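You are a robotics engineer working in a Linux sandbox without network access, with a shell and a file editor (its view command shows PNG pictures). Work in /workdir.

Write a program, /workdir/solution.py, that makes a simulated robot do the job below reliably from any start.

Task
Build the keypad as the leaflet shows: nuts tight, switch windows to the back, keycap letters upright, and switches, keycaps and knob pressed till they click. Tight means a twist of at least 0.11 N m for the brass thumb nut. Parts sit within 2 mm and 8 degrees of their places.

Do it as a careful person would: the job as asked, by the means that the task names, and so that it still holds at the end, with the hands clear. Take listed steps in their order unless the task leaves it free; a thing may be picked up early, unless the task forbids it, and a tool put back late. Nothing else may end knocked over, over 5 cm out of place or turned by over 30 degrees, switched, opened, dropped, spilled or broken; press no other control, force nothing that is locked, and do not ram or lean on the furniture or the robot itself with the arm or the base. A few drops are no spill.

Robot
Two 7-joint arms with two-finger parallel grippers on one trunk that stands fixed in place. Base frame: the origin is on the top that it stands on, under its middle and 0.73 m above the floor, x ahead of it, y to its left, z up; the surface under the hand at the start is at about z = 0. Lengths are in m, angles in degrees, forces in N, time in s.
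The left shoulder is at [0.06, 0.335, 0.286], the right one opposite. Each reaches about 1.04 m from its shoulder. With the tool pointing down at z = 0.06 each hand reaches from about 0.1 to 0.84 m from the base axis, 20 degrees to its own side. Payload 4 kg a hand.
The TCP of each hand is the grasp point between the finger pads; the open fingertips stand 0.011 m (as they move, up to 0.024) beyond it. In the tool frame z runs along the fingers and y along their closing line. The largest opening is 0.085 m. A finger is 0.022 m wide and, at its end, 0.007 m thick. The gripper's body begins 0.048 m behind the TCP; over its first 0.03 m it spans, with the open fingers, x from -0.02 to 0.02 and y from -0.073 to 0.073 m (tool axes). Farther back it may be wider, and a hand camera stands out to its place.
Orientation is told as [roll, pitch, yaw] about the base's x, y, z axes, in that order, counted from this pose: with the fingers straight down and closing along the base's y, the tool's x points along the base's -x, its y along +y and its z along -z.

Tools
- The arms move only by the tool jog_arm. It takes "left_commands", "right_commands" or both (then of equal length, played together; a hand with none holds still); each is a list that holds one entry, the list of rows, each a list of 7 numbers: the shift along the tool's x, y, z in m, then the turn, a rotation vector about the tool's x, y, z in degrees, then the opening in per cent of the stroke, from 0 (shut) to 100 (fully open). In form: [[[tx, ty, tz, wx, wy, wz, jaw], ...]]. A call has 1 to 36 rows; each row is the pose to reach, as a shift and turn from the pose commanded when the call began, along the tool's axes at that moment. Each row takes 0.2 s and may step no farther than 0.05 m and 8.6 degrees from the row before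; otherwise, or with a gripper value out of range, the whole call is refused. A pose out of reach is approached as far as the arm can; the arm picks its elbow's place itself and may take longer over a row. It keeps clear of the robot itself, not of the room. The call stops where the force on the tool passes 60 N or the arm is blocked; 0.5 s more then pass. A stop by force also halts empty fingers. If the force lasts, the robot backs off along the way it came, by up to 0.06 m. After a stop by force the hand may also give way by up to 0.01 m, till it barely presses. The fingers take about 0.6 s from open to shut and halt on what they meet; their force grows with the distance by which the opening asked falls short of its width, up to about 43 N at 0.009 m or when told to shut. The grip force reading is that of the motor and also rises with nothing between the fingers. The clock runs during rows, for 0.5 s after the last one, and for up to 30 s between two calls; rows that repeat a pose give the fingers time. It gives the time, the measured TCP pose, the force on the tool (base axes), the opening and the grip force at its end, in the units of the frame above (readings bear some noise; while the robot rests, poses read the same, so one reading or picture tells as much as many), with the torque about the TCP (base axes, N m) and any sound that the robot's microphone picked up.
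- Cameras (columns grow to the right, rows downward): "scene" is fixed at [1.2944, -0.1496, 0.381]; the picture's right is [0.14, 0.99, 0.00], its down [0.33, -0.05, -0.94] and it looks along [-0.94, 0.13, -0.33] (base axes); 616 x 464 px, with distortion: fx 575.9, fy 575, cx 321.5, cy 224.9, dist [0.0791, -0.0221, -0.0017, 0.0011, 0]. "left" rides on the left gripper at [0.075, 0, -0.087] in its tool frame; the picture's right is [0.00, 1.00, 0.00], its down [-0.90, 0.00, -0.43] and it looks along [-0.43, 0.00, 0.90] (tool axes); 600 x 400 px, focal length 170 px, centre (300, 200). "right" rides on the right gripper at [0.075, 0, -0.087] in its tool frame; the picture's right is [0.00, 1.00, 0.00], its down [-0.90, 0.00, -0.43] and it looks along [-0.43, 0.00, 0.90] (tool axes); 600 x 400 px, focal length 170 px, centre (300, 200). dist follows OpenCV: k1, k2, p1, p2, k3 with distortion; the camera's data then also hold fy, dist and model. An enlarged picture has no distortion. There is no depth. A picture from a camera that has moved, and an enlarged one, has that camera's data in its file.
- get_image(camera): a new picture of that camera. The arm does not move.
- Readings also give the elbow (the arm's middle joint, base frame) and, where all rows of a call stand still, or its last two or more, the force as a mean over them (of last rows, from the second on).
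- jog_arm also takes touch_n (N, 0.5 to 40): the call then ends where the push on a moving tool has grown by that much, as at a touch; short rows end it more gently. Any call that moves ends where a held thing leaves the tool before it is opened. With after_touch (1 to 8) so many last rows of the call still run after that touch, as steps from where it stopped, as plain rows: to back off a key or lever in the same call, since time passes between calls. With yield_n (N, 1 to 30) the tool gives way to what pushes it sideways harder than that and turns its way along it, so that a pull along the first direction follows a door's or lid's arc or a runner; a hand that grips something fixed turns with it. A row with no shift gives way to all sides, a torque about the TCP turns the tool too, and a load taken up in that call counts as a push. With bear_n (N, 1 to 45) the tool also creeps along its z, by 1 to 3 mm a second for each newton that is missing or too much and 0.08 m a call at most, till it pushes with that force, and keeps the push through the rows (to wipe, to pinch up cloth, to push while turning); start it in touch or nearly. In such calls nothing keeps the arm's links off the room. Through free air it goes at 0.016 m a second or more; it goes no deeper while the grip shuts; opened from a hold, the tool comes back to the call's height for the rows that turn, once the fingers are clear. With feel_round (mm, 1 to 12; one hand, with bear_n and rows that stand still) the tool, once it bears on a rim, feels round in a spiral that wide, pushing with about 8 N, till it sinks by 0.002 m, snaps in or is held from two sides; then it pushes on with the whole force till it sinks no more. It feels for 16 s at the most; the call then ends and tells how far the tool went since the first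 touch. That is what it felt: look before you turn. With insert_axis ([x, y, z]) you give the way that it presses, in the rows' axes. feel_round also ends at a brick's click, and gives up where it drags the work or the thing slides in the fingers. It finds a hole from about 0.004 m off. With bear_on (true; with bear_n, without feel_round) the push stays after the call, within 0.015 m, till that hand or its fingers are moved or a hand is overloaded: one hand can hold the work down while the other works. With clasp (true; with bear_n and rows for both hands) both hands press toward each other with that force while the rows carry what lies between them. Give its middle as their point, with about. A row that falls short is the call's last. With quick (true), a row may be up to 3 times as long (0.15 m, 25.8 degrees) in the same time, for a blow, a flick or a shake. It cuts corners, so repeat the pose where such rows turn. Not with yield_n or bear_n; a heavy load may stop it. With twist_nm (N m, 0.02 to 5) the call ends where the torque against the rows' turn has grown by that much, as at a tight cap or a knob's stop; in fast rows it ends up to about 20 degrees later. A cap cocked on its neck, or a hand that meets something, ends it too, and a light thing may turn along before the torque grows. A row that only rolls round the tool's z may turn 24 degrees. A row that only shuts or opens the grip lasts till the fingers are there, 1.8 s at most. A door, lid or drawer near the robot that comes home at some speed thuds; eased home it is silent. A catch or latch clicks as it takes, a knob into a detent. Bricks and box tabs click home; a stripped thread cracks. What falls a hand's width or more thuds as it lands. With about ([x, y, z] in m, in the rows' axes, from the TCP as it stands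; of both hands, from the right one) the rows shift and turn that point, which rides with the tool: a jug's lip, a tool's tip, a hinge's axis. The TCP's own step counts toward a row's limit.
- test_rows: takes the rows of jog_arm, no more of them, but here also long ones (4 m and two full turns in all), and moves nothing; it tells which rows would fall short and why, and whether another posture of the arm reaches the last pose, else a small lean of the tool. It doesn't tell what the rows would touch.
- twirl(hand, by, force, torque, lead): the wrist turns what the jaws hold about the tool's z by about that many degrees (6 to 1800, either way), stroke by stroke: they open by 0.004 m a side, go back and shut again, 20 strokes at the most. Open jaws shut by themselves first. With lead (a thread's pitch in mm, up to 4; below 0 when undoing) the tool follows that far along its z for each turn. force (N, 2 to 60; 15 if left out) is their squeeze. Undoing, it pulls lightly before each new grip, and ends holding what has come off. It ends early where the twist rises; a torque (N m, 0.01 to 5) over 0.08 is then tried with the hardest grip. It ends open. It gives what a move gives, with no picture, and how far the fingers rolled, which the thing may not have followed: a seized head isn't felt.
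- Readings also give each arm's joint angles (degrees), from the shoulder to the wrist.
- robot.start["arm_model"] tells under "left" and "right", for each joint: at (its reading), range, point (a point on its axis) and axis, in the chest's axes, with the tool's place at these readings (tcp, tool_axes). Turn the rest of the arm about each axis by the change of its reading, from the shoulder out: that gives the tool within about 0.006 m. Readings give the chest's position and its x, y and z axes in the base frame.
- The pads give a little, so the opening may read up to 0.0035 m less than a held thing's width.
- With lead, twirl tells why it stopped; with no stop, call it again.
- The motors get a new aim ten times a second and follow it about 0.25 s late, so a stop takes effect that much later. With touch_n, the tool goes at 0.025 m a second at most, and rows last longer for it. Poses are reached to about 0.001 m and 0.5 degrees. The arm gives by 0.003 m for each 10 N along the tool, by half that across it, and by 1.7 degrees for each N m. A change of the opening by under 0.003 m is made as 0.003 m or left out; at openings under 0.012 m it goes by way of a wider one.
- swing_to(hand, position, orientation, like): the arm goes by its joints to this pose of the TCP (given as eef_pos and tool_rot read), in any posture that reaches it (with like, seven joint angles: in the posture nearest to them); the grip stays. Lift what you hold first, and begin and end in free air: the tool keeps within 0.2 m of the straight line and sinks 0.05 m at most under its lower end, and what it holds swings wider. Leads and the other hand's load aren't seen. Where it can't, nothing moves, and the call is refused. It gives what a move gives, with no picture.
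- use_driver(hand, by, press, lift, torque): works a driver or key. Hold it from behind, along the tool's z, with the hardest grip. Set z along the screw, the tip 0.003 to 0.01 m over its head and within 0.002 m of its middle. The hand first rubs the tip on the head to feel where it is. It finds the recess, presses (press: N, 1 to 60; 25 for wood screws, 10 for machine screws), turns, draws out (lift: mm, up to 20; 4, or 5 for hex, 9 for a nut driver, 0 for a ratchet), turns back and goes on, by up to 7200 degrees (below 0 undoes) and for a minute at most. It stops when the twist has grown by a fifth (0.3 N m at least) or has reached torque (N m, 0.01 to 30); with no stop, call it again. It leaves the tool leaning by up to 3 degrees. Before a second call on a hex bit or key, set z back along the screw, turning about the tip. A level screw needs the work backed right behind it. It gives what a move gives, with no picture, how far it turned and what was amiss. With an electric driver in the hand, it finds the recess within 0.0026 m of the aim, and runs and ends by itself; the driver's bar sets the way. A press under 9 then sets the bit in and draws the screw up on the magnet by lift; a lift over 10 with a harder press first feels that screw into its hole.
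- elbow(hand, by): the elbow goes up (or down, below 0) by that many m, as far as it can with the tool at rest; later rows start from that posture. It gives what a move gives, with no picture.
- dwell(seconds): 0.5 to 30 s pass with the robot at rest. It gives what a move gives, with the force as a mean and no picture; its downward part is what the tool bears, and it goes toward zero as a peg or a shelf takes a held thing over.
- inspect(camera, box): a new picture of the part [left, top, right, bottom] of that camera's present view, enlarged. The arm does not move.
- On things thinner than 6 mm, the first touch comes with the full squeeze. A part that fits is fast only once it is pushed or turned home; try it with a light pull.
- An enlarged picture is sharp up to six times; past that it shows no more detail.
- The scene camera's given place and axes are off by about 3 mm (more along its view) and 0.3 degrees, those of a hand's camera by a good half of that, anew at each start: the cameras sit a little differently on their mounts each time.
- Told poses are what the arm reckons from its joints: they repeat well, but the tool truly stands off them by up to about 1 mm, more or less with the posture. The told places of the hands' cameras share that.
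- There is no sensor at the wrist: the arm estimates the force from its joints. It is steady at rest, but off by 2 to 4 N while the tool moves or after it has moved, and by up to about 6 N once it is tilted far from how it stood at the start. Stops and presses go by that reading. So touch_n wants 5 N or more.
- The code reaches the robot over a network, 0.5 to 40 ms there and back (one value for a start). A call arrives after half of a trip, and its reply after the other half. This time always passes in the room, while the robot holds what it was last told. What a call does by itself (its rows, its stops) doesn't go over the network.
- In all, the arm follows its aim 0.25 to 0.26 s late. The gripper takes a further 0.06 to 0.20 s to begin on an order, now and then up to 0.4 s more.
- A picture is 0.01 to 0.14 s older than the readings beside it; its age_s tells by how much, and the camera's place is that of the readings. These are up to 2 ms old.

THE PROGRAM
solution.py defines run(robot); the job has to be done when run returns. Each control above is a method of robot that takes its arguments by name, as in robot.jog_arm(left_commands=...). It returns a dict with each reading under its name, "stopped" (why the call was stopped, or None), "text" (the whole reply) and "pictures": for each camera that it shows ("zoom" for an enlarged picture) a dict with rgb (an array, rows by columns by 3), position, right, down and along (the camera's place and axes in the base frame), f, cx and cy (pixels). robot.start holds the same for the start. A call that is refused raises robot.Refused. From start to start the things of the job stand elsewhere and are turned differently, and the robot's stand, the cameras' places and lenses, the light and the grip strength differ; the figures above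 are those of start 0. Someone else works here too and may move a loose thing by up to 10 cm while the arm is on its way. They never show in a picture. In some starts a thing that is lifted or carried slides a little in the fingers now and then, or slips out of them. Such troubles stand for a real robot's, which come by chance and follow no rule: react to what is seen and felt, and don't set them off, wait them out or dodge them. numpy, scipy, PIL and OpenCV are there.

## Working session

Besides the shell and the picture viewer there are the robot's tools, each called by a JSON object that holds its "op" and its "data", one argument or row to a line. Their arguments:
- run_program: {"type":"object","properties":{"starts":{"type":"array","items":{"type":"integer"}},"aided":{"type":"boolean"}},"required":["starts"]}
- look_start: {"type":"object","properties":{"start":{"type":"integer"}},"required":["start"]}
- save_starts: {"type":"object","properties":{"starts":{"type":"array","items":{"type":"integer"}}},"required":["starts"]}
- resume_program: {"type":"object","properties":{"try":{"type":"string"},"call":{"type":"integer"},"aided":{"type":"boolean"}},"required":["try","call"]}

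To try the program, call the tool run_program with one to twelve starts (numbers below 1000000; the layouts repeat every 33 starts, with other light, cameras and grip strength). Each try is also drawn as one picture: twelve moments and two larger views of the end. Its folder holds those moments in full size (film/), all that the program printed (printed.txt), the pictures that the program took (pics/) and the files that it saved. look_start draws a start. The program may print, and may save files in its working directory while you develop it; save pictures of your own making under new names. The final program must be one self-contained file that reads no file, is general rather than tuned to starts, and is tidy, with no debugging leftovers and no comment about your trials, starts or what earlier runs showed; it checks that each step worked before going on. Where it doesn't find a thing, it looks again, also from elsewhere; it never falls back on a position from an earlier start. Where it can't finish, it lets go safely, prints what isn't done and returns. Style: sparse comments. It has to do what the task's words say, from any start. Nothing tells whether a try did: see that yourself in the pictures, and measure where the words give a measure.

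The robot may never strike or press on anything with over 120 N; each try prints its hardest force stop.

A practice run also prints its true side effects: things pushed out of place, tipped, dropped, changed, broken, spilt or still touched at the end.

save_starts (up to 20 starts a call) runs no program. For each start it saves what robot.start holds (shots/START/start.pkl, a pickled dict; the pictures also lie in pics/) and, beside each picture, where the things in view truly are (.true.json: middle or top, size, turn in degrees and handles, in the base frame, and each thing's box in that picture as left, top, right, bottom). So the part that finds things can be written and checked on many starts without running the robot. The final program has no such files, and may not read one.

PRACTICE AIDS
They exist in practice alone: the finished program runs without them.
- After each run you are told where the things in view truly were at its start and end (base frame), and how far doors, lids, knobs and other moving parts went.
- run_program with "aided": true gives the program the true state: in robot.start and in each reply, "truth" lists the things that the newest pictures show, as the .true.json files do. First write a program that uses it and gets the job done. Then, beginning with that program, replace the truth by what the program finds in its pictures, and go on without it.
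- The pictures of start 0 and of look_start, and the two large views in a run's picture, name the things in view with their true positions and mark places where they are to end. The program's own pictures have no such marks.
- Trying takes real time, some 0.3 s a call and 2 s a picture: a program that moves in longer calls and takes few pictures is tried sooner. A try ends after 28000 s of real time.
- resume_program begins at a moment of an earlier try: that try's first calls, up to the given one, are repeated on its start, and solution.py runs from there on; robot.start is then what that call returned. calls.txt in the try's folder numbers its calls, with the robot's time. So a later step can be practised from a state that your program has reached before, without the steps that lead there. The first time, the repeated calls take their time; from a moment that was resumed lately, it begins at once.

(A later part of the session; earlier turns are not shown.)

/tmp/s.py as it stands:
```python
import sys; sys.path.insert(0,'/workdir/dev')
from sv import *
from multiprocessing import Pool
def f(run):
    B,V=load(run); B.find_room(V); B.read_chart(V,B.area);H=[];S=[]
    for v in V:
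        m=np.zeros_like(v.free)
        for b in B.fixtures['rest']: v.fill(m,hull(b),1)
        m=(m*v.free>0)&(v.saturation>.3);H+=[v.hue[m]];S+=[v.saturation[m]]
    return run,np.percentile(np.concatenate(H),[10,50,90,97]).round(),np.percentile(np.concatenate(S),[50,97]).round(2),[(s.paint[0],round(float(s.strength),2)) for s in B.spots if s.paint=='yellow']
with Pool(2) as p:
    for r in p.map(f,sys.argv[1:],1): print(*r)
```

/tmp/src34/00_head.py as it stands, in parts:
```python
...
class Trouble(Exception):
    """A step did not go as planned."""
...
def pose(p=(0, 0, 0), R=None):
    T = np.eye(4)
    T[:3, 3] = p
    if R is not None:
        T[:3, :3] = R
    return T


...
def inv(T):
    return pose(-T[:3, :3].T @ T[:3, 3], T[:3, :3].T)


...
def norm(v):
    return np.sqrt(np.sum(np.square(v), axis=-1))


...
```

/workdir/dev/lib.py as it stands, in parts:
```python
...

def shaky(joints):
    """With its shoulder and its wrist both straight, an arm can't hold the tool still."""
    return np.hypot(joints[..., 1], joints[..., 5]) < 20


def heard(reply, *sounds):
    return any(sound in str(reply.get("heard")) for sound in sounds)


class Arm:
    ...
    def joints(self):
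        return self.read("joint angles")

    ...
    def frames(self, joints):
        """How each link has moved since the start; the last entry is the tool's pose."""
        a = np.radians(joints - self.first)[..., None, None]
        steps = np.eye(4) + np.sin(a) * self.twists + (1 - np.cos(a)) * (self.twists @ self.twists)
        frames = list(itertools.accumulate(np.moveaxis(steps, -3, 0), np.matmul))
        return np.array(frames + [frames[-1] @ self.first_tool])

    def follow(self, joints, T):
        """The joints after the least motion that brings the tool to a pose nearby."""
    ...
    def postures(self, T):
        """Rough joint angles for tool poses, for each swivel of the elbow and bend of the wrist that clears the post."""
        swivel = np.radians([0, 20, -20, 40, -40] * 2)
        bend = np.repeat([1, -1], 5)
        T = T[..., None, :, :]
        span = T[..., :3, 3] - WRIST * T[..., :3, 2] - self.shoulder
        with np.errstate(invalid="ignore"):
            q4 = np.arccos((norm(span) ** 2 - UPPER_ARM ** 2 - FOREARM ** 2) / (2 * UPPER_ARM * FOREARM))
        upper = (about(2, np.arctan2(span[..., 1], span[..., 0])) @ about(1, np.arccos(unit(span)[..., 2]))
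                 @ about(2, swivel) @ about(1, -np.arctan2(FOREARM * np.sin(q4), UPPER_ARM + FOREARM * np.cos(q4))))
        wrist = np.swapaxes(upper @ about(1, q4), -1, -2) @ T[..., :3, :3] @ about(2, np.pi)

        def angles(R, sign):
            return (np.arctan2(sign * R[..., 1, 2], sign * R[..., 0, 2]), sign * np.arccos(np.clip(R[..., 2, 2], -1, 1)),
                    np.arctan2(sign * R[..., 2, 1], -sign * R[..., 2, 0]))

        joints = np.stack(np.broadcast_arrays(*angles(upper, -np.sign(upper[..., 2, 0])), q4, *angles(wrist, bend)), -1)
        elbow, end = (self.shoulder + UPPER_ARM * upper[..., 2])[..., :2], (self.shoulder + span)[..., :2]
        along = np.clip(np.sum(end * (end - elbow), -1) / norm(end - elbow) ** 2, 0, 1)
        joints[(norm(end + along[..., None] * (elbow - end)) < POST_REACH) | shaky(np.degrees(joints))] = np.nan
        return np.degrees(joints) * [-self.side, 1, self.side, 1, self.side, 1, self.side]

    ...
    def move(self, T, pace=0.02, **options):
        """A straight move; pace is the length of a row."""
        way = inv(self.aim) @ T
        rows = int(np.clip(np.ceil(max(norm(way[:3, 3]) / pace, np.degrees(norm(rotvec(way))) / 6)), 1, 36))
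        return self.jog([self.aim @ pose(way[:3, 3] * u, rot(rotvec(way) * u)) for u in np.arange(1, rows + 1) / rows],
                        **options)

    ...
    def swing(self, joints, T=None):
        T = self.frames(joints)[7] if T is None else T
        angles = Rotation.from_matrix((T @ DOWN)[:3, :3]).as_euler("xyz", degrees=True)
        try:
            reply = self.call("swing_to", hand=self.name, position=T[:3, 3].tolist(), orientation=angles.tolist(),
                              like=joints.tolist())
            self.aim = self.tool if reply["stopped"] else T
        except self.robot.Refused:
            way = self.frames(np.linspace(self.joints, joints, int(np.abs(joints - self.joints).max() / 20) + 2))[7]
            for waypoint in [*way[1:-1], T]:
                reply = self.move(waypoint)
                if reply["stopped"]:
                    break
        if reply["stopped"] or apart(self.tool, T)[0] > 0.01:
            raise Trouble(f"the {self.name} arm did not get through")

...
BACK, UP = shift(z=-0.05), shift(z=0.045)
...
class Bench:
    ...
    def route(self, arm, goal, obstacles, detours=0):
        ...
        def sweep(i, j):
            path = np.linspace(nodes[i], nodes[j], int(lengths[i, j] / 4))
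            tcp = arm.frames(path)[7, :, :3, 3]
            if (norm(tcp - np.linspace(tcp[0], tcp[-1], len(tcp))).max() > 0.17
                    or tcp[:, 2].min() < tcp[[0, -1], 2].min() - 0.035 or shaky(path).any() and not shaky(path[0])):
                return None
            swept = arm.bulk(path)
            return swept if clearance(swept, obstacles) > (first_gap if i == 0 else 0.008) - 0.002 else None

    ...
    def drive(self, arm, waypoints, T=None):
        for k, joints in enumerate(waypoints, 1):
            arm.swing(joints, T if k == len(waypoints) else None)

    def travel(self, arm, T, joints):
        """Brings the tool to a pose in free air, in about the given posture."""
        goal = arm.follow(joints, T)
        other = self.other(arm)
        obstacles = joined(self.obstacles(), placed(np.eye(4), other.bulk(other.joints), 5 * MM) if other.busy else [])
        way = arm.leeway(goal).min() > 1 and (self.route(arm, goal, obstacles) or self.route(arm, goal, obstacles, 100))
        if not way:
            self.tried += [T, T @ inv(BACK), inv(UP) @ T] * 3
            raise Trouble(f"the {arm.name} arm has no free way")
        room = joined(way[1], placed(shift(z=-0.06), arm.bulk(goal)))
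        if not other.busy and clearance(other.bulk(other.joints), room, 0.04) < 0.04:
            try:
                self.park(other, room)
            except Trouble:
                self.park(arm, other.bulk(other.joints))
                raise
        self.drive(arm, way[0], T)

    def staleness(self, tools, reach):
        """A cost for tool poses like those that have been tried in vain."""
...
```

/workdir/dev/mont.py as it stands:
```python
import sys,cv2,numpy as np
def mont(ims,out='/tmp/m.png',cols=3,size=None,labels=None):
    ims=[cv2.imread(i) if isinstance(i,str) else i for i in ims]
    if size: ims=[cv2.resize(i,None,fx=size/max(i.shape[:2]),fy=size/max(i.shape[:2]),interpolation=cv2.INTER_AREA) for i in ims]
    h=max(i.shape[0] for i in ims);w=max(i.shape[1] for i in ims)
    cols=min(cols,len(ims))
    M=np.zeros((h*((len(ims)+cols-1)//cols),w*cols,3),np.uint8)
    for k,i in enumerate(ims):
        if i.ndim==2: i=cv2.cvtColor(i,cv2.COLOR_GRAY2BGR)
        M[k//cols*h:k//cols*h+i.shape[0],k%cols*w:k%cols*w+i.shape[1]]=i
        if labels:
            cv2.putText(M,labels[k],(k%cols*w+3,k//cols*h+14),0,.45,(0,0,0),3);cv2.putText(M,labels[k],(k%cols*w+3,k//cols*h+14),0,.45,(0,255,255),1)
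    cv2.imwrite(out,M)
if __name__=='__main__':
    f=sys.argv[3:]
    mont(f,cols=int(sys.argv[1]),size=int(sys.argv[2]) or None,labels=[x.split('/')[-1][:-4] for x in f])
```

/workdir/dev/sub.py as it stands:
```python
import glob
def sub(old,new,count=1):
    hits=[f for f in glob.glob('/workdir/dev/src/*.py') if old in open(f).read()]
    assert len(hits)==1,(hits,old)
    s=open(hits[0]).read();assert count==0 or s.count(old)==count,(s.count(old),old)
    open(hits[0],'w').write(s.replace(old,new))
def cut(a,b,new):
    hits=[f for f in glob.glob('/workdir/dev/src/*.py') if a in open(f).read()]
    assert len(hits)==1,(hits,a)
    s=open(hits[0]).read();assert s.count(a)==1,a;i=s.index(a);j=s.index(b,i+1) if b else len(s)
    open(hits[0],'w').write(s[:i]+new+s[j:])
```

```bash
cd /workdir/dev; cat sw4.py; cat cs.py; python3 sw4.py 2>&1 | tail -30; nproc
```

```text
import pickle,numpy as np
from lib import *
from rp import Replay
np.set_printoptions(precision=0,suppress=True,linewidth=200)
B=Bench(Replay('49_250'));print(B.arms[0].limits.T)
rows=[r for r in pickle.load(open('swings.pkl','rb')) if r['f']>'028']
for k,r in enumerate(rows):
    p=np.linspace(r['q0'],r['like'],40);r['d56']=np.hypot(90-np.abs(p[:,4]),p[:,5]).min();r['d26']=np.hypot(p[:,1],p[:,5]).min();r['d23']=np.hypot(p[:,1],90-np.abs(p[:,2])).min()
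    r['clean']=rows[k-1]['f']==r['f'] and rows[k-1]['i']==r['i']-1 and rows[k-1]['h']==r['h']
    if not r['ref']: r['res']=r['dt']-np.abs(r['q0']-r['q1']).max()/20-.7
E=[0,10,20,25,30,35,40,45,50,55,60,70,999]
for a,b in zip(E,E[1:]):
    s=[r for r in rows if a<=r['d56']<b and r['d26']>20];c=[r['res'] for r in s if r['clean'] and not r['ref']]
    print(a,b,len(s),'refused',sum(bool(r['ref']) for r in s),'clean',len(c),np.round(sorted(c)[-4:],1).tolist())
for r in rows:
    if r['ref'] and r['d56']>30 or not r['ref'] and r['clean'] and r['res']>.9 and not r['stopped']: print(r['f'],r['i'],r['q0'],r['like'],'%.0f %.0f %.0f'%(r['d56'],r['d26'],r['d23']),r['ref'] and 'REF' or '%.1f'%r['res'])
"""cases: python3 - 30_36 ... < cs.py  replays (if needed) and archives pictures as jpg; cases()/setup() load them"""
from rp import *
import lib
from lib import *
from mont import mont
from cu import crop
from multiprocessing import Pool
import functools
def archive(n):
    R=Replay(n);f=R.d+'/cases.pkl'
    if not os.path.exists(f):
        g={};exec(compile(open('/workdir/dev/snap/%s.py'%n.split('_')[0]).read()+open('/workdir/dev/case.py').read(),'snap','exec'),g);g['overlay']=lambda *a:0;g['print']=lambda *a,**k:0;g['LIMIT']=1e9;g['Rec'].save=lambda s:0
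        R.log=R.log[:900]
        try: g['run'](R)
        except End as e: print(n,'END',e)
        pickle.dump(g['CASES'],open(f,'wb'))
    os.makedirs(R.d+'/jpg',exist_ok=True)
    for i,p in R.files.items():
        if 48<i<1500: cv2.imwrite(R.d+'/jpg/%d.jpg'%(i+1),cv2.imread(p),[1,95,cv2.IMWRITE_JPEG_SAMPLING_FACTOR,cv2.IMWRITE_JPEG_SAMPLING_FACTOR_444])
@functools.lru_cache(2)
def reclog(run): return pickle.load(open(folder(run)+'/rec.pkl','rb'))[:2]
def cases(name,runs='0*'):
    out=[]
    for f in sorted(glob.glob('/workdir/runs/%s/cases.pkl'%runs)):
        a,b=f.split('/')[-2].split('_start')
        out+=[{**c,'run':'%d_%s'%(int(a),b)} for c in pickle.load(open(f,'rb')) if c['name']==name]
    return out
def case(name,run,n): return [c for c in cases(name,os.path.basename(folder(run))) if c['n']<=n][-1]
def view(run,rec):
    n,mount,white,tool,op=rec;p=reclog(run)[1][n-1][2]['pictures']['zoom']
    return View({**p,'rgb':cv2.imread(folder(run)+'/jpg/%d.jpg'%n)[...,::-1].copy()},mount,white,tool,op)
KIT=lib.kit();lib.kit=lambda:KIT
class Dummy:
    Refused=KeyError
    def __init__(s,run): s.start=reclog(run)[0]
def setup(c):
    B=Builder(Dummy(c['run']));B.arms[0].readings.update(c['readings']);B.fixtures,B.area,B.tried=dict(c['fixtures']),c['area'],list(c['tried']);B.spots=[Spot(**s) for s in c['spots']]
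    for p,d in zip(B.parts,c['parts']): vars(p).update(d)
    B.V=[view(c['run'],r) for r in c['views']] if c['name']!='put_aside' else [];it=iter(B.V)
    for a,d in zip(B.arms,c['arms']): vars(a).update(d);a.load=None if d['load'] is None else B.parts[d['load']];a.look=lambda *x:next(it)
    def dec(x):
        t,v=x;return B.parts[v] if t=='P' else B.arms[v] if t=='A' else view(c['run'],v) if t=='V' else [dec(y) for y in v] if t=='L' else v
    B.P={p.name:p for p in B.parts};B.result=dec(c['result']);return B,dec(c['args'])
def tag(c): return '%s#%d'%(c['run'],c['n'])
def partof(c):
    for t,v in c['args'][1]:
        if t=='P': return KIT[v]
    for t,v in c['args'][1]:
        if t=='A' and c['arms'][v]['load'] is not None: return KIT[c['arms'][v]['load']]
def pmap(f,xs):
    with Pool(2) as p: return p.map(f,xs,1)
if __name__=='__main__': pmap(archive,sys.argv[1:])
40 45 34 refused 1 clean 7 [0.1, 0.2, 0.4, 0.9]
45 50 62 refused 1 clean 7 [0.0, 0.1, 0.1, 0.7]
50 55 84 refused 2 clean 13 [0.5, 0.7, 0.8, 0.9]
55 60 110 refused 0 clean 13 [0.3, 0.5, 0.5, 2.2]
60 70 285 refused 0 clean 25 [0.1, 0.2, 0.4, 1.4]
70 999 11712 refused 1 clean 886 [0.7, 0.8, 0.8, 1.0]
029_start0 242 [ 53.  26. -13. 123.  36.  34.  72.] [ -2.  72. -42.  75.   5.  90. 136.] 64 43 79 1.4
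030_start62 1281 [ 55.  27.   1.  65.  -1.  68. -84.] [ 54.  34.  -0.  75.  -0.  51. -84.] 104 61 93 1.0
031_start65 594 [ 43.  25. -22.  93.  30.  21.  66.] [ 34.  54.  -1. 121.  55. -56.  -5.] 50 31 73 REF
031_start65 619 [ 46.  43.  -2.  62. -15.  67.  55.] [ 23.  45.   1. 115. -65.  52. -16.] 58 69 98 2.2
031_start65 857 [  56.   56.  -51.   85. -133.  -62.  -10.] [ 34.  42. -49. 107. -49. -13.  55.] 32 44 58 REF
032_start106 276 [ 69.  54.   0. 116. -77. -57.  11.] [ 60.  39.  15. 100. -44.  24. -19.] 33 43 85 REF
032_start106 329 [ 22.  20. -10. 100. -52. -17.  15.] [-25. -20.   0. 100.   0.  50.  16.] 41 9 83 REF
033_start81 607 [-100.   38.   -0.  130.  -11.   51.   -4.] [ 0.  8.  0. 98.  0. 74. 26.] 94 64 90 REF
033_start98 777 [-31.  23. -53. 134.  50.  -4.  69.] [-15.  54.   1. 126. 107. -61.  -1.] 31 23 43 REF
033_start98 882 [  57.   56.  -50.   85. -133.  -62.  -10.] [ 34.  42. -49. 108. -49. -13.  55.] 32 44 58 REF
034_start135 722 [ 16.  10.  -2. 131.  67. -21.  -3.] [35. 19. -1. 73. 24. 54.  2.] 30 13 89 REF
034_start136 607 [ 40.  39.   1.  98.  -6.  45. -65.] [ 62.  45. -16.  96. -81. -59.  -6.] 42 42 87 REF
034_start136 797 [ 66.  37.  -8. 109. -32. -18.  40.] [  68.   65.  -22.   96. -107.  -91.   14.] 53 41 90 0.9
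034_start136 839 [ 64.  37. -10. 108. -34. -18.  43.] [  68.   65.  -22.   96. -107.  -90.   15.] 52 41 88 REF
034_start141 862 [ 50.  52.  -9.  70. -12.  38.  26.] [ 71.  48. -17.  88. -78. -48.  17.] 39 50 88 REF
034_start145 472 [ 34.  41.   1.  95. -18.  50. -57.] [ 21.   1.   0. 136.  32.  -4. -30.] 58 3 90 REF
034_start145 498 [ 28.   7.  -0. 116.  52. -14.  48.] [ 50.  37.  -2. 105.  17.  37.  95.] 40 13 90 1.0
035_start12 788 [-31.  34.  -0. 118.  70. -37.   7.] [-25. -20.   0. 100.   0.  50.   8.] 39 9 90 1.2
035_start12 880 [-31.  34.  -0. 118.  69. -36.   8.] [-25. -20.   0. 100.   0.  50.   8.] 39 10 90 1.2
035_start31 914 [ 57.  11. -13. 105. -30. -16.  28.] [ 65.  63. -22. 104. -87. -84.  16.] 56 19 78 1.4
037_start213 425 [ 61.  32.  -7. 123.  58.  32.  50.] [  78.   75.   20.   54.   34.   87. -129.] 45 46 89 REF
047_start240 672 [ 56.  33.  -2. 118.   7.  49.   7.] [ 39.   1.  -1. 120.  51.  -3.  -2.] 40 2 89 REF
047_start267 455 [ 40.  36.  -2. 104.  54.  -9.  35.] [ 23.  57.  -0. 115.  71. -61.  -8.] 37 37 95 0.9
049_start273 708 [73. 43. -1. 90.  8. 56. 30.] [ 24.   9.  -0. 140.  78. -34.   8.] 30 20 90 REF
2
```

```bash
cd /workdir/dev; python3 pa.py | awk '{print}' | tail -90 | cut -c1-110
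```

```text
37 209 415 blue from   0@-158 ax x rel   0@-123 lean  1 q6  40  39 ->   0@-153
37 209 463 red  from   0@  74 ax x rel   0@  88 lean 21 q6  56  11 ->   0@ -75
37 210 339 gree from   0@ 151 ax y rel   0@ -59 lean  1 q6  54  37 ->   0@-104
37 211 533 yell from   0@ 103 ax y rel   0@ -45 lean  2 q6  46  42 ->   0@-135
37 211 581 blue from 104@  -0 ax y rel  30@   0 lean 53 q6  58  31 ->  76@   1
37 211 608 blue from  75@   0 ax y rel   0@ -40 lean 20 q6  90  53 ->   0@ 157
37 212 374 gree from   0@ 137 ax y rel   0@ 138 lean  5 q6  60  29 ->  30@ -90
37 212 452 blue from   0@  89 ax x rel   0@-103 lean 37 q6  36  68 ->   0@ -98
37 213 411 yell from 104@  90 ax x rel 104@  90 lean  5 q6  22  40 -> 104@   0
37 213 457 yell from  30@ -90 ax x rel   0@ -73 lean 20 q6  68  54 ->   0@-172
37 214 468 gree from 142@-180 ax y rel 104@-180 lean 47 q6  52  89 -> 104@-180
37 214 488 gree from 104@-180 ax y rel  15@ 180 lean 63 q6  32  88 ->  30@ -90
37 214 564 blue from   0@   0 ax y rel   0@-117 lean  1 q6  75  55 ->  30@ -90
37 214 583 blue from  30@ -90 ax x rel   0@-107 lean  0 q6  78  34 ->   0@ 163
37 215 471 gree from 104@ -90 ax x rel 104@ -90 lean 43 q6  82  61 -> 104@ -90
37 215 492 gree from 104@ -90 ax x rel  30@ -90 lean 50 q6  48  70 ->  30@ -90
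37 215 510 gree from  30@ -90 ax x rel   0@  75 lean 20 q6  30  11 ->   0@ -28
37 215 554 yell from   0@ -84 ax y rel   0@ 109 lean 11 q6  64  36 ->   0@ -79
37 215 649 red  from 104@   0 ax y rel  15@  -0 lean 53 q6  37  41 ->  30@ -90
37 216 435 yell from   0@-120 ax y rel   0@ 141 lean 40 q6  37  58 ->   0@ -57
37 216 506 red  from   0@-141 ax y rel   0@ 168 lean 49 q6  35  68 ->   0@-112
41 217 448 blue from 104@   0 ax y rel 104@   0 lean  7 q6  46  35 -> 104@   0
41 217 468 blue from 104@   0 ax y rel  30@  -0 lean 49 q6  41  70 ->  75@  -0
41 217 488 blue from  75@  -0 ax y rel   0@  60 lean 58 q6  48  89 ->   0@-176
41 218 605 purp from 104@-180 ax y rel  15@-180 lean 64 q6  51 -58 ->  30@ -90
41 219 396 gree from   0@ -95 ax y rel   0@ 165 lean  6 q6  22  53 ->   0@  44
41 219 431 gree from 104@   0 ax y rel  30@   0 lean 50 q6  54  91 ->  75@  -0
41 219 455 gree from  75@  -0 ax y rel   0@ 161 lean 29 q6  45  59 ->  30@ -90
41 220 515 yell from 104@  90 ax x rel  30@  90 lean 61 q6  86  89 -> 115@  19
41 220 549 yell from 142@  90 ax x rel 104@  90 lean  4 q6  77  55 -> 104@  90
41 220 568 yell from 104@  90 ax x rel  15@  90 lean 45 q6  52  85 -> 104@ -90
41 220 596 yell from 104@ -90 ax x rel  15@ -90 lean 65 q6  78  90 -> 104@ -90
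41 220 616 yell from 104@ -90 ax x rel  15@ -90 lean 66 q6  68  91 -> 104@ -90
41 220 638 yell from 104@ -90 ax x rel  15@ -90 lean 66 q6  68  90 -> 104@ -90
41 220 659 yell from 104@ -90 ax x rel  15@ -90 lean 66 q6  69  91 -> 104@ -90
41 220 678 yell from 104@ -90 ax x rel  15@ -90 lean 42 q6  82  89 -> 142@ -90
41 220 705 yell from 142@ -90 ax x rel 104@ -90 lean  5 q6  65  52 -> 104@ -90
41 220 726 yell from 104@ -90 ax x rel  30@ -90 lean 50 q6  43  92 ->  30@ -90
41 220 746 yell from  30@ -90 ax x rel   0@-175 lean  0 q6  58  58 ->   0@-112
41 221 374 gree from   0@-173 ax y rel   0@  63 lean  1 q6  48  44 ->   0@ 107
41 223 600 red  from 104@-180 ax y rel  30@ 180 lean 43 q6  69  77 -> 104@ 180
41 223 619 red  from 104@ 180 ax y rel  15@ 180 lean 53 q6  66  87 ->  30@ -90
41 224 420 blue from 142@ -90 ax x rel 104@ -90 lean 16 q6  49  58 -> 104@ -90
41 224 439 blue from 104@ -90 ax x rel  15@ -90 lean 66 q6  34 -64 ->  30@ -90
41 224 461 blue from  30@ -90 ax x rel   0@  94 lean  1 q6  80  44 ->   0@  64
41 224 532 purp from   0@  51 ax y rel   0@ -95 lean 20 q6  53  42 ->   0@-157
41 225 433 yell from   0@-110 ax x rel   0@ 178 lean 11 q6  79  53 ->  30@ -90
41 225 452 yell from  30@ -90 ax x rel   0@  78 lean  1 q6  80  43 ->   0@ -85
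41 225 470 yell from   0@ -85 ax y rel   0@ 127 lean  1 q6  42  41 ->   0@  71
41 225 534 blue from 104@ -90 ax x rel  30@ -90 lean 50 q6  63  75 ->  30@ -90
41 225 575 blue from  75@   0 ax y rel   0@ -77 lean 30 q6  86  60 ->  30@ -90
41 225 593 blue from  30@ -90 ax x rel   0@  66 lean 21 q6  25  63 ->   0@  44
41 225 642 red  from   0@-167 ax x rel   0@  35 lean 20 q6  65  41 ->   0@-135
41 238 344 gree from   0@ 165 ax y rel   0@  13 lean 30 q6  43  62 ->   0@-113
41 238 390 yell from   0@-155 ax x rel   0@ -39 lean 20 q6  51  40 ->   0@   6
47 239 507 red  from 104@ -90 ax x rel  30@ -90 lean 50 q6  71  82 ->  30@ -90
47 240 394 yell from   0@ 108 ax x rel   0@-173 lean 10 q6  39  43 ->   0@ 143
47 240 503 purp from   0@   9 ax x rel   0@-106 lean 10 q6  61  44 ->   0@-114
47 242 344 gree from   0@ 148 ax x rel   0@ -79 lean 45 q6  51  92 ->   0@ 146
47 242 441 yell from   0@ -85 ax y rel   0@  69 lean  1 q6  75  39 ->  30@ -90
47 242 459 yell from  30@ -90 ax x rel   0@ 177 lean  1 q6  85  40 ->   0@ 153
47 242 477 yell from   0@ 153 ax y rel   0@ -62 lean  0 q6  40  39 ->  30@ -90
47 242 496 yell from  30@ -90 ax x rel   0@-160 lean  0 q6  62  46 ->   0@ -10
47 242 549 blue from   0@  11 ax x rel   0@ 147 lean  1 q6  41  39 ->   0@  97
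47 242 601 red  from   0@ -43 ax x rel   0@ -62 lean 30 q6  32  51 ->   0@-144
47 244 415 yell from   0@ -50 ax y rel   0@-104 lean  1 q6  45  42 ->   0@  46
47 244 458 blue from 104@   0 ax y rel  15@  -0 lean 64 q6  58 -62 ->  30@ -90
47 244 478 blue from  30@ -90 ax x rel   0@  95 lean 12 q6  29  50 ->   0@ -36
47 245 583 blue from   0@  85 ax x rel   0@-151 lean 39 q6  36  69 ->   0@ -89
47 245 602 blue from   0@ -89 ax y rel   0@-153 lean  1 q6  38  33 ->  30@ -90
47 245 621 blue from  30@ -90 ax x rel   0@  73 lean  1 q6  54  49 ->   0@-110
47 245 655 blue from 104@  -0 ax y rel  30@   0 lean 50 q6  85  68 -> 142@  90
47 245 674 blue from 142@  90 ax x rel 104@  90 lean  6 q6  61  55 -> 104@  90
47 245 695 blue from 104@  90 ax x rel  15@  90 lean 46 q6  51  56 -> 104@ -90
47 245 737 blue from  30@ -90 ax x rel   0@ -77 lean  0 q6  64  38 ->   0@  42
47 267 460 gree from 104@-180 ax y rel  15@-180 lean 64 q6  43 -60 ->  30@ -90
47 267 482 gree from  30@ -90 ax x rel   0@-105 lean 10 q6  81  41 ->   0@  81
47 267 551 blue from   0@  44 ax y rel   0@  46 lean 11 q6  69  26 ->   0@-107
49 248 380 gree from 104@ -90 ax x rel  30@ -90 lean 30 q6  72  61 ->  30@ -90
49 248 422 yell from   0@-157 ax y rel   0@ -29 lean 10 q6  65  29 ->   0@ -24
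49 248 468 blue from   0@ -51 ax y rel   0@ 122 lean  1 q6  68  46 ->   0@  70
49 249 406 yell from   0@-100 ax y rel   0@  -4 lean 38 q6  37  57 ->   0@ -89
49 249 479 red  from   0@ 161 ax y rel   0@ -14 lean 49 q6  35  65 ->   0@ -57
49 250 739 red  from  75@ -90 ax x rel   0@ 174 lean 41 q6  84  65 ->   0@-105
49 251 563 purp from 104@-180 ax y rel  15@ 180 lean 63 q6  51  69 ->  30@ -90
49 252 395 yell from   0@-133 ax x rel   0@  28 lean  2 q6  24  46 ->  30@ -90
49 252 415 yell from  30@ -90 ax x rel   0@ 114 lean  2 q6  62  44 ->   0@ 106
49 252 514 purp from   0@-115 ax y rel   0@-125 lean  1 q6  43  43 ->   0@-123
49 273 466 yell from   0@   4 ax x rel   0@ 154 lean 10 q6  39  51 ->   0@ -95
296
```

```bash
cd /workdir/dev; cat src/45_survey.py; cat ../runs/053_start257/printed.txt | uniq -c | tail -30
```

```text
# ---------------------------------------------------------------- finding things

STATIONS = [((34, 0, 0, 95, 0, 85, 146), (45, 45)), ((22.5, 18, 0, 75, 0, 87, 67.5), (90,))]
LEVEL = (5, 5, 0.1, 0.03, 0.03, 5)


class Finder(Bench):
    def survey(self):
        """Looks the table over from high up."""
        arms, views = sorted(self.arms, key=lambda arm: arm.side * arm.tool[1, 3]), []
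        fresh = "leaflet" not in self.fixtures
        for arm in arms if fresh else ():
            arm.move(shift(z=0.36 - arm.aim[2, 3]) @ arm.aim, 0.03)
        for joints, rolls in STATIONS:
            for arm in arms:
                self.travel(arm, arm.frames(np.array(joints))[7], np.array(joints))
                arm.grip(STROKE)
            for arm, roll in itertools.product(arms, (0, *rolls)):
                if roll:
                    arm.roll(-arm.side * roll)
                if not arm.mounts:
                    arm.balance((0.25, 0, 0))
                if fresh:
                    arm.calibrate()
                views += [arm.picture(2, (column, 105)) for column in (150, 450)]
        if fresh:
            self.find_room(views)
        self.read_chart(views, self.area)

    def find_room(self, views):
        leaflet, score = Chart(views, 0.006, self.area).leaflet(self.fixtures["robot"])
        if score < 1.4 - 0.2 * self.base.tries:
            raise Trouble("the leaflet is not to be seen")
        wall = turn(Z, 90 * round(heading(leaflet) / 90))
        wall = wall @ shift(y=max(wall[:3, 1] @ leaflet[:3, 3] + WALL, self.arms[0].shoulder[1] + 0.09))
        self.fixtures.update(leaflet=placed(leaflet, LEAFLET, 3 * MM), wall=placed(wall, bulk(3000, (0, 500), (0, 2000))))
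        before = np.sort(apply(wall, [(-9, -9, 0), (9, 0, 0)])[:, :2], 0)
        self.area = Chart(views, 0, np.clip(self.area, *before)).table(self.tall())

    def tall(self):
        return joined(placed(np.eye(4), self.fixtures["robot"], -2 * MM), self.fixtures["leaflet"])

    def read_chart(self, views, area):
        """Places the large things that are not yet known, and lists the small ones in the area."""
        chart, tall = Chart(views, 0.013, area), self.tall()
        grey = chart.layer(lambda view: view.grey, tall)
        shade = grey / (cv2.medianBlur(np.uint8(np.nan_to_num(np.clip(grey, 0, 255), nan=128)), 121) + 1.0)
        dark = ramp(shade, 1, 0.35) * (chart.layer(lambda view: view.saturation) < 0.3)
        if "block" not in self.fixtures:
            found = [(score * agreement, placed(T, BLOCK)) for guess, score in chart.oblongs(dark, block_shape(), 0.3)
                     for T, agreement in [fit(block_shape(), guess, views, LEVEL, 8 * MM)]]
            self.fixtures["block"] = max(found, key=first)[1] if found else joined([])
            bars = [(1 / 3, *(np.c_[box[:2, 3] - box[3, :2], box[:2, 3] + box[3, :2]] / MM)) for box in REST]
            rest, score = chart.match(chart.layer(lambda view: view.likeness("wood"), tall), bars)
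            self.fixtures["rest"] = placed(rest, REST if score > 0.35 else [])
        dark[covered(chart.points, self.fixtures["block"], 4 * MM)] = 0
        layers = dark, chart.layer(lambda view: view.likeness("green"), tall), ramp(shade, 1.05, 1.25)
        for part, layer, least in zip(self.parts, layers, (0.22, 0.4, 0.4)):
            if part.at is None:
                found = [(score * agreement / 2 ** sum(norm(T[:2, 3] - point[:2]) < 0.04 for point in part.not_at), T)
                         for guess, score in chart.oblongs(layer, part.shape, least)
                         for agreement, T in [self.catch(part, self.put_down(part, guess), views)]]
                part.at, part.known = max(found, key=first)[1] if found else None, False
        low = Chart(views, 0.008, area)
        for paint in (*KEYS, "metal"):
            alike = {"red": ["dark"], "yellow": ["dark", "brass"], "metal": PAINTS}.get(paint, []) + [paint]
            hidden = [placed(part.at, part.bulk) for part in self.parts if part.at is not None and part.paint in alike]
            hidden = joined(tall, placed(np.eye(4), joined(self.fixtures["rest"] if "dark" in alike else [], *hidden), 3 * MM))
            self.note((chart if paint == "metal" else low).spots(paint, hidden))

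    def note(self, spots):
        for new in spots:
            same = [spot for spot in self.spots if spot.paint == new.paint and norm((spot.point - new.point)[:2]) < 0.008]
            self.spots = [spot for spot in self.spots if spot not in same] + [max([new] + same, key=lambda spot: spot.strength)]

    def slabs(self, part):
        """The things that the part may be lying on."""
        large = [p for p in self.parts[:3] if p.at is not None and p is not part and (part.small or p.mounted)]
        return joined(self.fixtures["block"], self.fixtures["rest"], *[placed(p.at, p.bulk[0]) for p in large])

    def levels(self, part, T, reach):
        middle = apply(T, part.shape.middle)
        levels = [0] + [box[2, 3] + box[3, 2] for box in self.slabs(part) if covered(middle, [box], reach)]
        if self.base.at is not None and norm((apply(self.base.at, part.seat[:3, 3]) - middle)[:2]) < 6 * MM:
            levels += [part.seat[2, 3] + part.proud] * self.parts[2].mounted
        return levels

    def put_down(self, part, T):
        return shift(z=max(self.levels(part, T, 0.045 * (part.kind == "plate"))) - part.foot(T)) @ T

    def refine(self, part, T, views):
        """Fits a loose part freely, then as lying squarely if that suits the pictures about as well."""
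        screens = [(p.shape, p.at) for p in self.parts if p is not part and p.at is not None and (p.known or p.mounted)
                   and norm(p.middle - T[:3, 3]) < p.shape.half[0] + part.shape.half[0] + 0.012]
        if part is self.base:
            return fit(part.detail, T, views, LEVEL, screens=screens)
        free, agreement = fit(part.shape, T, views, (6, 6, 8, 15, 15, 10), screens=screens)
        sunk = part.foot(free) < -MM
        for seed, most in ((free, 12 + 10 * sunk if part.small else 2.5), (T, 0.5 * part.known)):
            tip = min((swing(seed[:3, :3] @ rest[2, :3], Z) for rest in part.rests), key=norm)
            square = nudged(seed, np.r_[0, 0, 0, tip], part.shape.middle)
            drop = min((level - part.foot(square) for level in self.levels(part, seed, part.shape.half[0])), key=abs)
            if np.degrees(norm(tip)) < most and -6 * MM < drop < 16 * MM:
                sight = unit((views[-1].place - seed)[:3, 3])
                square, as_square = fit(part.shape, pose(drop * sight / sight[2]) @ square, views, LEVEL,
                                        MM if seed is free else 3 * MM, screens=screens)
                if as_square > agreement - (0.3 if sunk or part.small and seed is free and norm(tip) < 0.07 else 0.15):
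                    return square, as_square
        return free, agreement

    def catch(self, part, T, views):
        """Fits a large part from a rough guess."""
        spread = LEVEL if part is self.base else (9, 9, 9, 15, 6, 6)
        return self.refine(part, fit(part.shape, T, views, spread, 14 * MM, T[:3, :3])[0], views)[::-1]

    def locate(self, part, views):
        """Where a large part lies and which way round, or None if the pictures leave that in doubt."""
        found, steps = [], np.linspace(-15, 15, 21) * MM
        moves = np.array([flat(x, y, 0, yaw) for x in steps for y in steps for yaw in range(-6, 7)])
        for guess in (part.at, part.at @ turn(Z, 180)):
            fits = [max((self.catch(part, guess @ shift(x), views) for x in (0, -0.01, 0.01)), key=first)]
            poses = fits[0][1] @ moves
            fits += [self.refine(part, T, views)[::-1] for T in poses[np.argsort(contrast(part.shape, poses, views))[-12:]]]
            found.append(max(((agreement * contrast(part.shape, T[None], views)[0], agreement, T) for agreement, T in fits),
                             key=first))
        (second, *_), (best, agreement, T) = sorted(found, key=first)
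        return T if agreement > 0.55 and best > 1.2 * second else None

    def identify(self, candidates, point, view):
        """Which of the small parts lies near the point, and how; None if none does."""
        def rated(part, T):
            T, agreement = self.refine(part, T, [view])
            area, share = patches[part].rate(part.shape, T)
            return area * agreement * (1 + 0.1 * T[:2, 2] @ part.laid_to), min(agreement, share), part, T

        patches, found = {part: Patch(view, point, part.paint) for part in candidates}, []
        for upright in (True, False):
            for part in candidates:
                level = max(self.levels(part, pose(point), 0))
                leaning = [part.lying(tilt, side) for tilt in (40, 70) for side in part.sides]
                guesses = [flat(*point[:2], level, yaw) @ rest for rest in (part.rests[:1] if upright else leaning + part.rests[1:])
                           for yaw in range(0, 1 if len(part.twins) > 1 and abs(rest[2, 2]) > 0.99 else 360, 18)]
                found += [rated(part, T) for T in patches[part].likeliest(part.shape, guesses, 2 if upright else 8)]
            *_, part, T = max(found, key=first)
            turned = [read_letter(part, T, view)] if part.kind == "keycap" else [T @ turn(Z, side) for side in part.sides]
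            if len(part.twins) > 1:
                turned.insert(0, nudged(T, np.r_[0, 0, 0, np.pi * T[:3, 0]], part.shape.middle))
            _, quality, part, T = max((rated(part, T) for T in turned), key=first)
            if quality > (0.7 if upright else 0.56):
                return part, T
        return None

    def views(self, arm, part, T):
        if part.small:
            return [arm.look(apply(T, part.shape.middle))]
        return [arm.look(apply(T, part.shape.middle + x * X), 3.5) for x in (-0.07, 0, 0.07)]

    def find(self, part):
        """Looks for a loose part until it has been seen from close by."""
        if part.known or self.search(part):
            return
        (x0, y0), (x1, y1) = self.area
        last = [] if part.missed_at is None else [part.missed_at]
        grid = [np.array([x, y, 0]) for y in np.linspace(y0 + 0.15, y1 - 0.15, 4) for x in np.arange(0.18, x1 - 0.1, 0.3)]
        for place in last + [None] + last + grid:
            with suppress(Trouble):
                self.survey() if place is None else self.rummage(part, place)
            if self.search(part):
                return
        part.tries += 4
        raise Trouble(f"the {part.name} is not to be found")

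    def rummage(self, part, place):
        """Looks round a place. Where the part went missing, its paint counts even if it may be another thing's."""
        views = [self.vantage(place, 0.3).look(place, 1.8)]
        area = np.clip([place[:2] - 0.17, place[:2] + 0.17], *self.area)
        self.read_chart(views, area)
        if part.small and place is part.missed_at:
            keypad, seat = placed(self.base.at, self.base.bulk[0]), apply(self.base.at @ part.seat, part.shape.middle)
            points = [spot.point for level in (0.008, 0.03) for spot in Chart(views, level, area).spots(part.hue, self.tall())
                      if covered(spot.point, keypad) == (level > 0.01)]
            points += [seat] if norm(seat - place) < 0.04 else []
            self.note(Spot(point, part.hue, 0.3 - norm(point - place)) for point in points)

    def search(self, part):
        if part.small:
            for spot in sorted(self.spots, key=lambda spot: -spot.strength):
                if spot.paint == part.hue and spot in self.spots and not part.known:
                    self.study(spot)
        elif part.at is not None:
            T = None
            with suppress(Trouble):
                T = self.locate(part, self.views(self.vantage(part.middle, 0.24), part, part.at)[::2])
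            if T is None:
                part.not_at.append(part.middle)
                part.missed_at = part.middle
            else:
                part.not_at.clear()
            part.at, part.known = T, T is not None
        return part.known

    def study(self, spot):
        """Finds out from close by what a spot is."""
        paints = [spot.paint] + ["brass"] * (spot.paint == "yellow")
        loose = sorted((part for part in self.parts[3:] if part.paint in paints and not part.mounted), key=lambda p: p.known)
        try:
            view = self.vantage(spot.point, 0.19).look(spot.point)
        finally:
            self.spots.remove(spot)
        found = loose and self.identify(list({part.kind: part for part in loose[::-1]}.values()), spot.point, view)
        if found and not self.inside_keypad(*found):
            part, part.at = found
            part.known = True
            self.spots = [spot for spot in self.spots if norm((spot.point - part.middle)[:2]) > 0.012]

    def inside_keypad(self, part, T):
        mounted = [placed(p.at, p.bulk) for p in self.parts if p.mounted and (p.small or p is self.base)]
        return clearance(placed(pose(apply(T, part.shape.middle)), bulk(0, 0, 0)), joined(mounted[0][0], *mounted[1:])) < MM

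    def forget(self, part):
        """Has a loose part looked at anew before it is handled."""
        part.missed_at, part.laid_to, part.known = part.middle, part.at[:2, 2], False
        if part.small:
            self.spots.append(Spot(part.middle, part.hue, 9))
            part.at = None

    def compare(self, arm, part):
        """The part's pose in a fresh look at where it should be, and how well the pictures bear that out."""
        views = self.views(arm, part, part.at)
        for box in self.slabs(part) if part.small else ():
            ends = apply(inv(box), [part.middle, views[0].place[:3, 3]])
            if not np.any((ends.min(0) > box[3, :3]) | (ends.max(0) < -box[3, :3])):
                views[0].cover(hull(box))
        T, quality = self.refine(part, part.at, views)
        if part.small:
            quality = min(quality, Patch(views[0], part.middle, part.paint).rate(part.shape, T)[1])
        return T, quality

    def review(self, arm, part):
        """Checks that a loose part still lies where it was seen. If it was found there anew, a poor view doesn't count."""
        T, quality = self.compare(arm, part)
        if quality > 0.55:
            part.at = T
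        elif not part.found_anew:
            raise part.missing(part.at)
     23 the right arm did not get through
      1 Not done: blue switch, red switch, purple switch, green keycap, yellow keycap, blue keycap, red keycap, purple keycap, knob.
```

```bash
cd /workdir; cat dev/seq.py | head -30; python3 dev/seq.py 53_257 676 740 | cut -c1-220 | head -70; ls runs/053_start257 runs/053_start257/film
```

```text
import sys,glob,json,os
d=glob.glob('/workdir/runs/%03d_start%s'%(int(sys.argv[1].split('_')[0]),sys.argv[1].split('_')[1]))[0]
C=[l.split() for l in open(d+'/calls.txt')]
P=sorted(glob.glob(d+'/pics/*_zoom.json'),key=lambda f:int(os.path.basename(f).split('_')[0]))
a,b=map(int,sys.argv[2:4]);t=0;ins=[c for c in C if c[3]=='inspect'];m=dict(zip([c[0] for c in ins],P))
if len(P)!=len(ins): print(len(P),len(ins))
for c in C:
    dt=float(c[1])-t;t=float(c[1])
    if a<=int(c[0])<=b:
        if c[3]=='inspect':
            j=json.load(open(m[c[0]]));print('| %s=%s'%(c[0],os.path.basename(m[c[0]])[:-10]),[round(x*100) for x in j['position']],end=' ')
        else: print(c[3][0]+('%.1f'%dt if c[3][0]!='j' else ''),end=' ')
s2.5 j | 678=735 [40, 21, 12] j j j j | 683=740 [40, 19, 12] s3.7 s7.5 s1.8 s1.8 s1.9 s1.9 s1.9 s2.0 s2.1 s2.0 s2.0 s2.1 s2.0 s2.1 s2.0 s2.0 s2.1 s2.0 s2.0 s2.1 s2.0 s2.0 s2.0 s2.1 j j j 
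runs/053_start257:
calls.txt
film
film.png
pics
printed.txt
solution.py

runs/053_start257/film:
00_0s.png
01_44s.png
02_91s.png
03_136s.png
04_194s.png
05_285s.png
06_353s.png
07_507s.png
08_696s.png
09_861s.png
10_1007s.png
11_1140s.png
```

```bash
cd /workdir/dev; grep -n "def unit" -A4 src/00_head.py; python3 - <<'E'
from sub import *
cut('def shaky(joints):','def heard','''def steadiness(joints):
    """Under 1 where the arm can't keep to a way: with shoulder and wrist both straight, or the wrist straight on its side."""
    shoulder, forearm, wrist = np.moveaxis(joints[..., [1, 4, 5]], -1, 0)
    return np.minimum(np.hypot(shoulder, wrist) / 20, np.hypot(np.maximum(90 - np.abs(forearm), 0), np.maximum(wrist, 0)) / 40)


''')
sub("| shaky(np.degrees(joints))] = np.nan","| (steadiness(np.degrees(joints)) < 1.1)] = np.nan")
sub(""" - 0.035 or shaky(path).any() and not shaky(path[0])):""",""" - 0.035
                    or steadiness(path).min() < min(1, steadiness(path[0]) - 0.05)):""")
sub("""        T = self.frames(joints)[7] if T is None else T
""","""        T, start = self.frames(joints)[7] if T is None else T, self.tool
""")
sub("""            raise Trouble(f"the {self.name} arm did not get through")""","""            back = (start - self.tool)[:3, 3]
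            self.move(pose(0.03 * back / max(norm(back), 0.03) + 0.02 * Z) @ self.tool, 0.008, touch_n=15)
            raise Trouble(f"the {self.name} arm did not get through")""")
sub('''        """Brings the tool to a pose in free air, in about the given posture."""
        goal = arm.follow(joints, T)
        other = self.other(arm)
''','''        """Brings the tool to a pose in free air, in about the given posture. Till it is there, that counts as tried in vain."""
        tried, self.tried = self.tried, self.tried + [T, T @ inv(BACK), inv(UP) @ T] * 3
        goal, other = arm.follow(joints, T), self.other(arm)
''')
sub("""            self.tried += [T, T @ inv(BACK), inv(UP) @ T] * 3
""","")
sub("""        self.drive(arm, way[0], T)
""","""        self.drive(arm, way[0], T)
        self.tried = tried
""")
E
cat src/00_head.py | head -60
```

```text
69:def unit(v):
70-    return v / np.maximum(norm(v), 1e-12)[..., None]
71-
72-
73-def ramp(value, low, high):
"""Builds the keypad: board, plate, two thumb nuts, five switches, five keycaps, knob.

Poses are 4x4 matrices in metres. A part's frame has its origin in the middle of its
underside, x to the keypad's right, y to its back and z up.
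"""
import itertools
from collections import namedtuple
from contextlib import suppress
from functools import cache
from operator import itemgetter

import cv2
import numpy as np
from scipy.sparse.csgraph import dijkstra
from scipy.spatial import ConvexHull
from scipy.spatial.transform import Rotation

cv2.setNumThreads(1)

MM = 1e-3
HANDS = ("left", "right")
X, Y, Z = np.eye(3)
DOWN = np.diag([-1.0, 1.0, -1.0, 1.0])
first = itemgetter(0)


class Trouble(Exception):
    """A step did not go as planned."""


# ---------------------------------------------------------------- poses

def pose(p=(0, 0, 0), R=None):
    T = np.eye(4)
    T[:3, 3] = p
    if R is not None:
        T[:3, :3] = R
    return T


def shift(x=0.0, y=0.0, z=0.0):
    return pose((x, y, z))


def rot(vector):
    return cv2.Rodrigues(np.asarray(vector, float))[0]


def turn(axis, degrees):
    return pose(R=rot(np.asarray(axis) * np.radians(degrees)))


def rotvec(R):
    return Rotation.from_matrix(R[:3, :3]).as_rotvec()


def inv(T):
    return pose(-T[:3, :3].T @ T[:3, 3], T[:3, :3].T)
```

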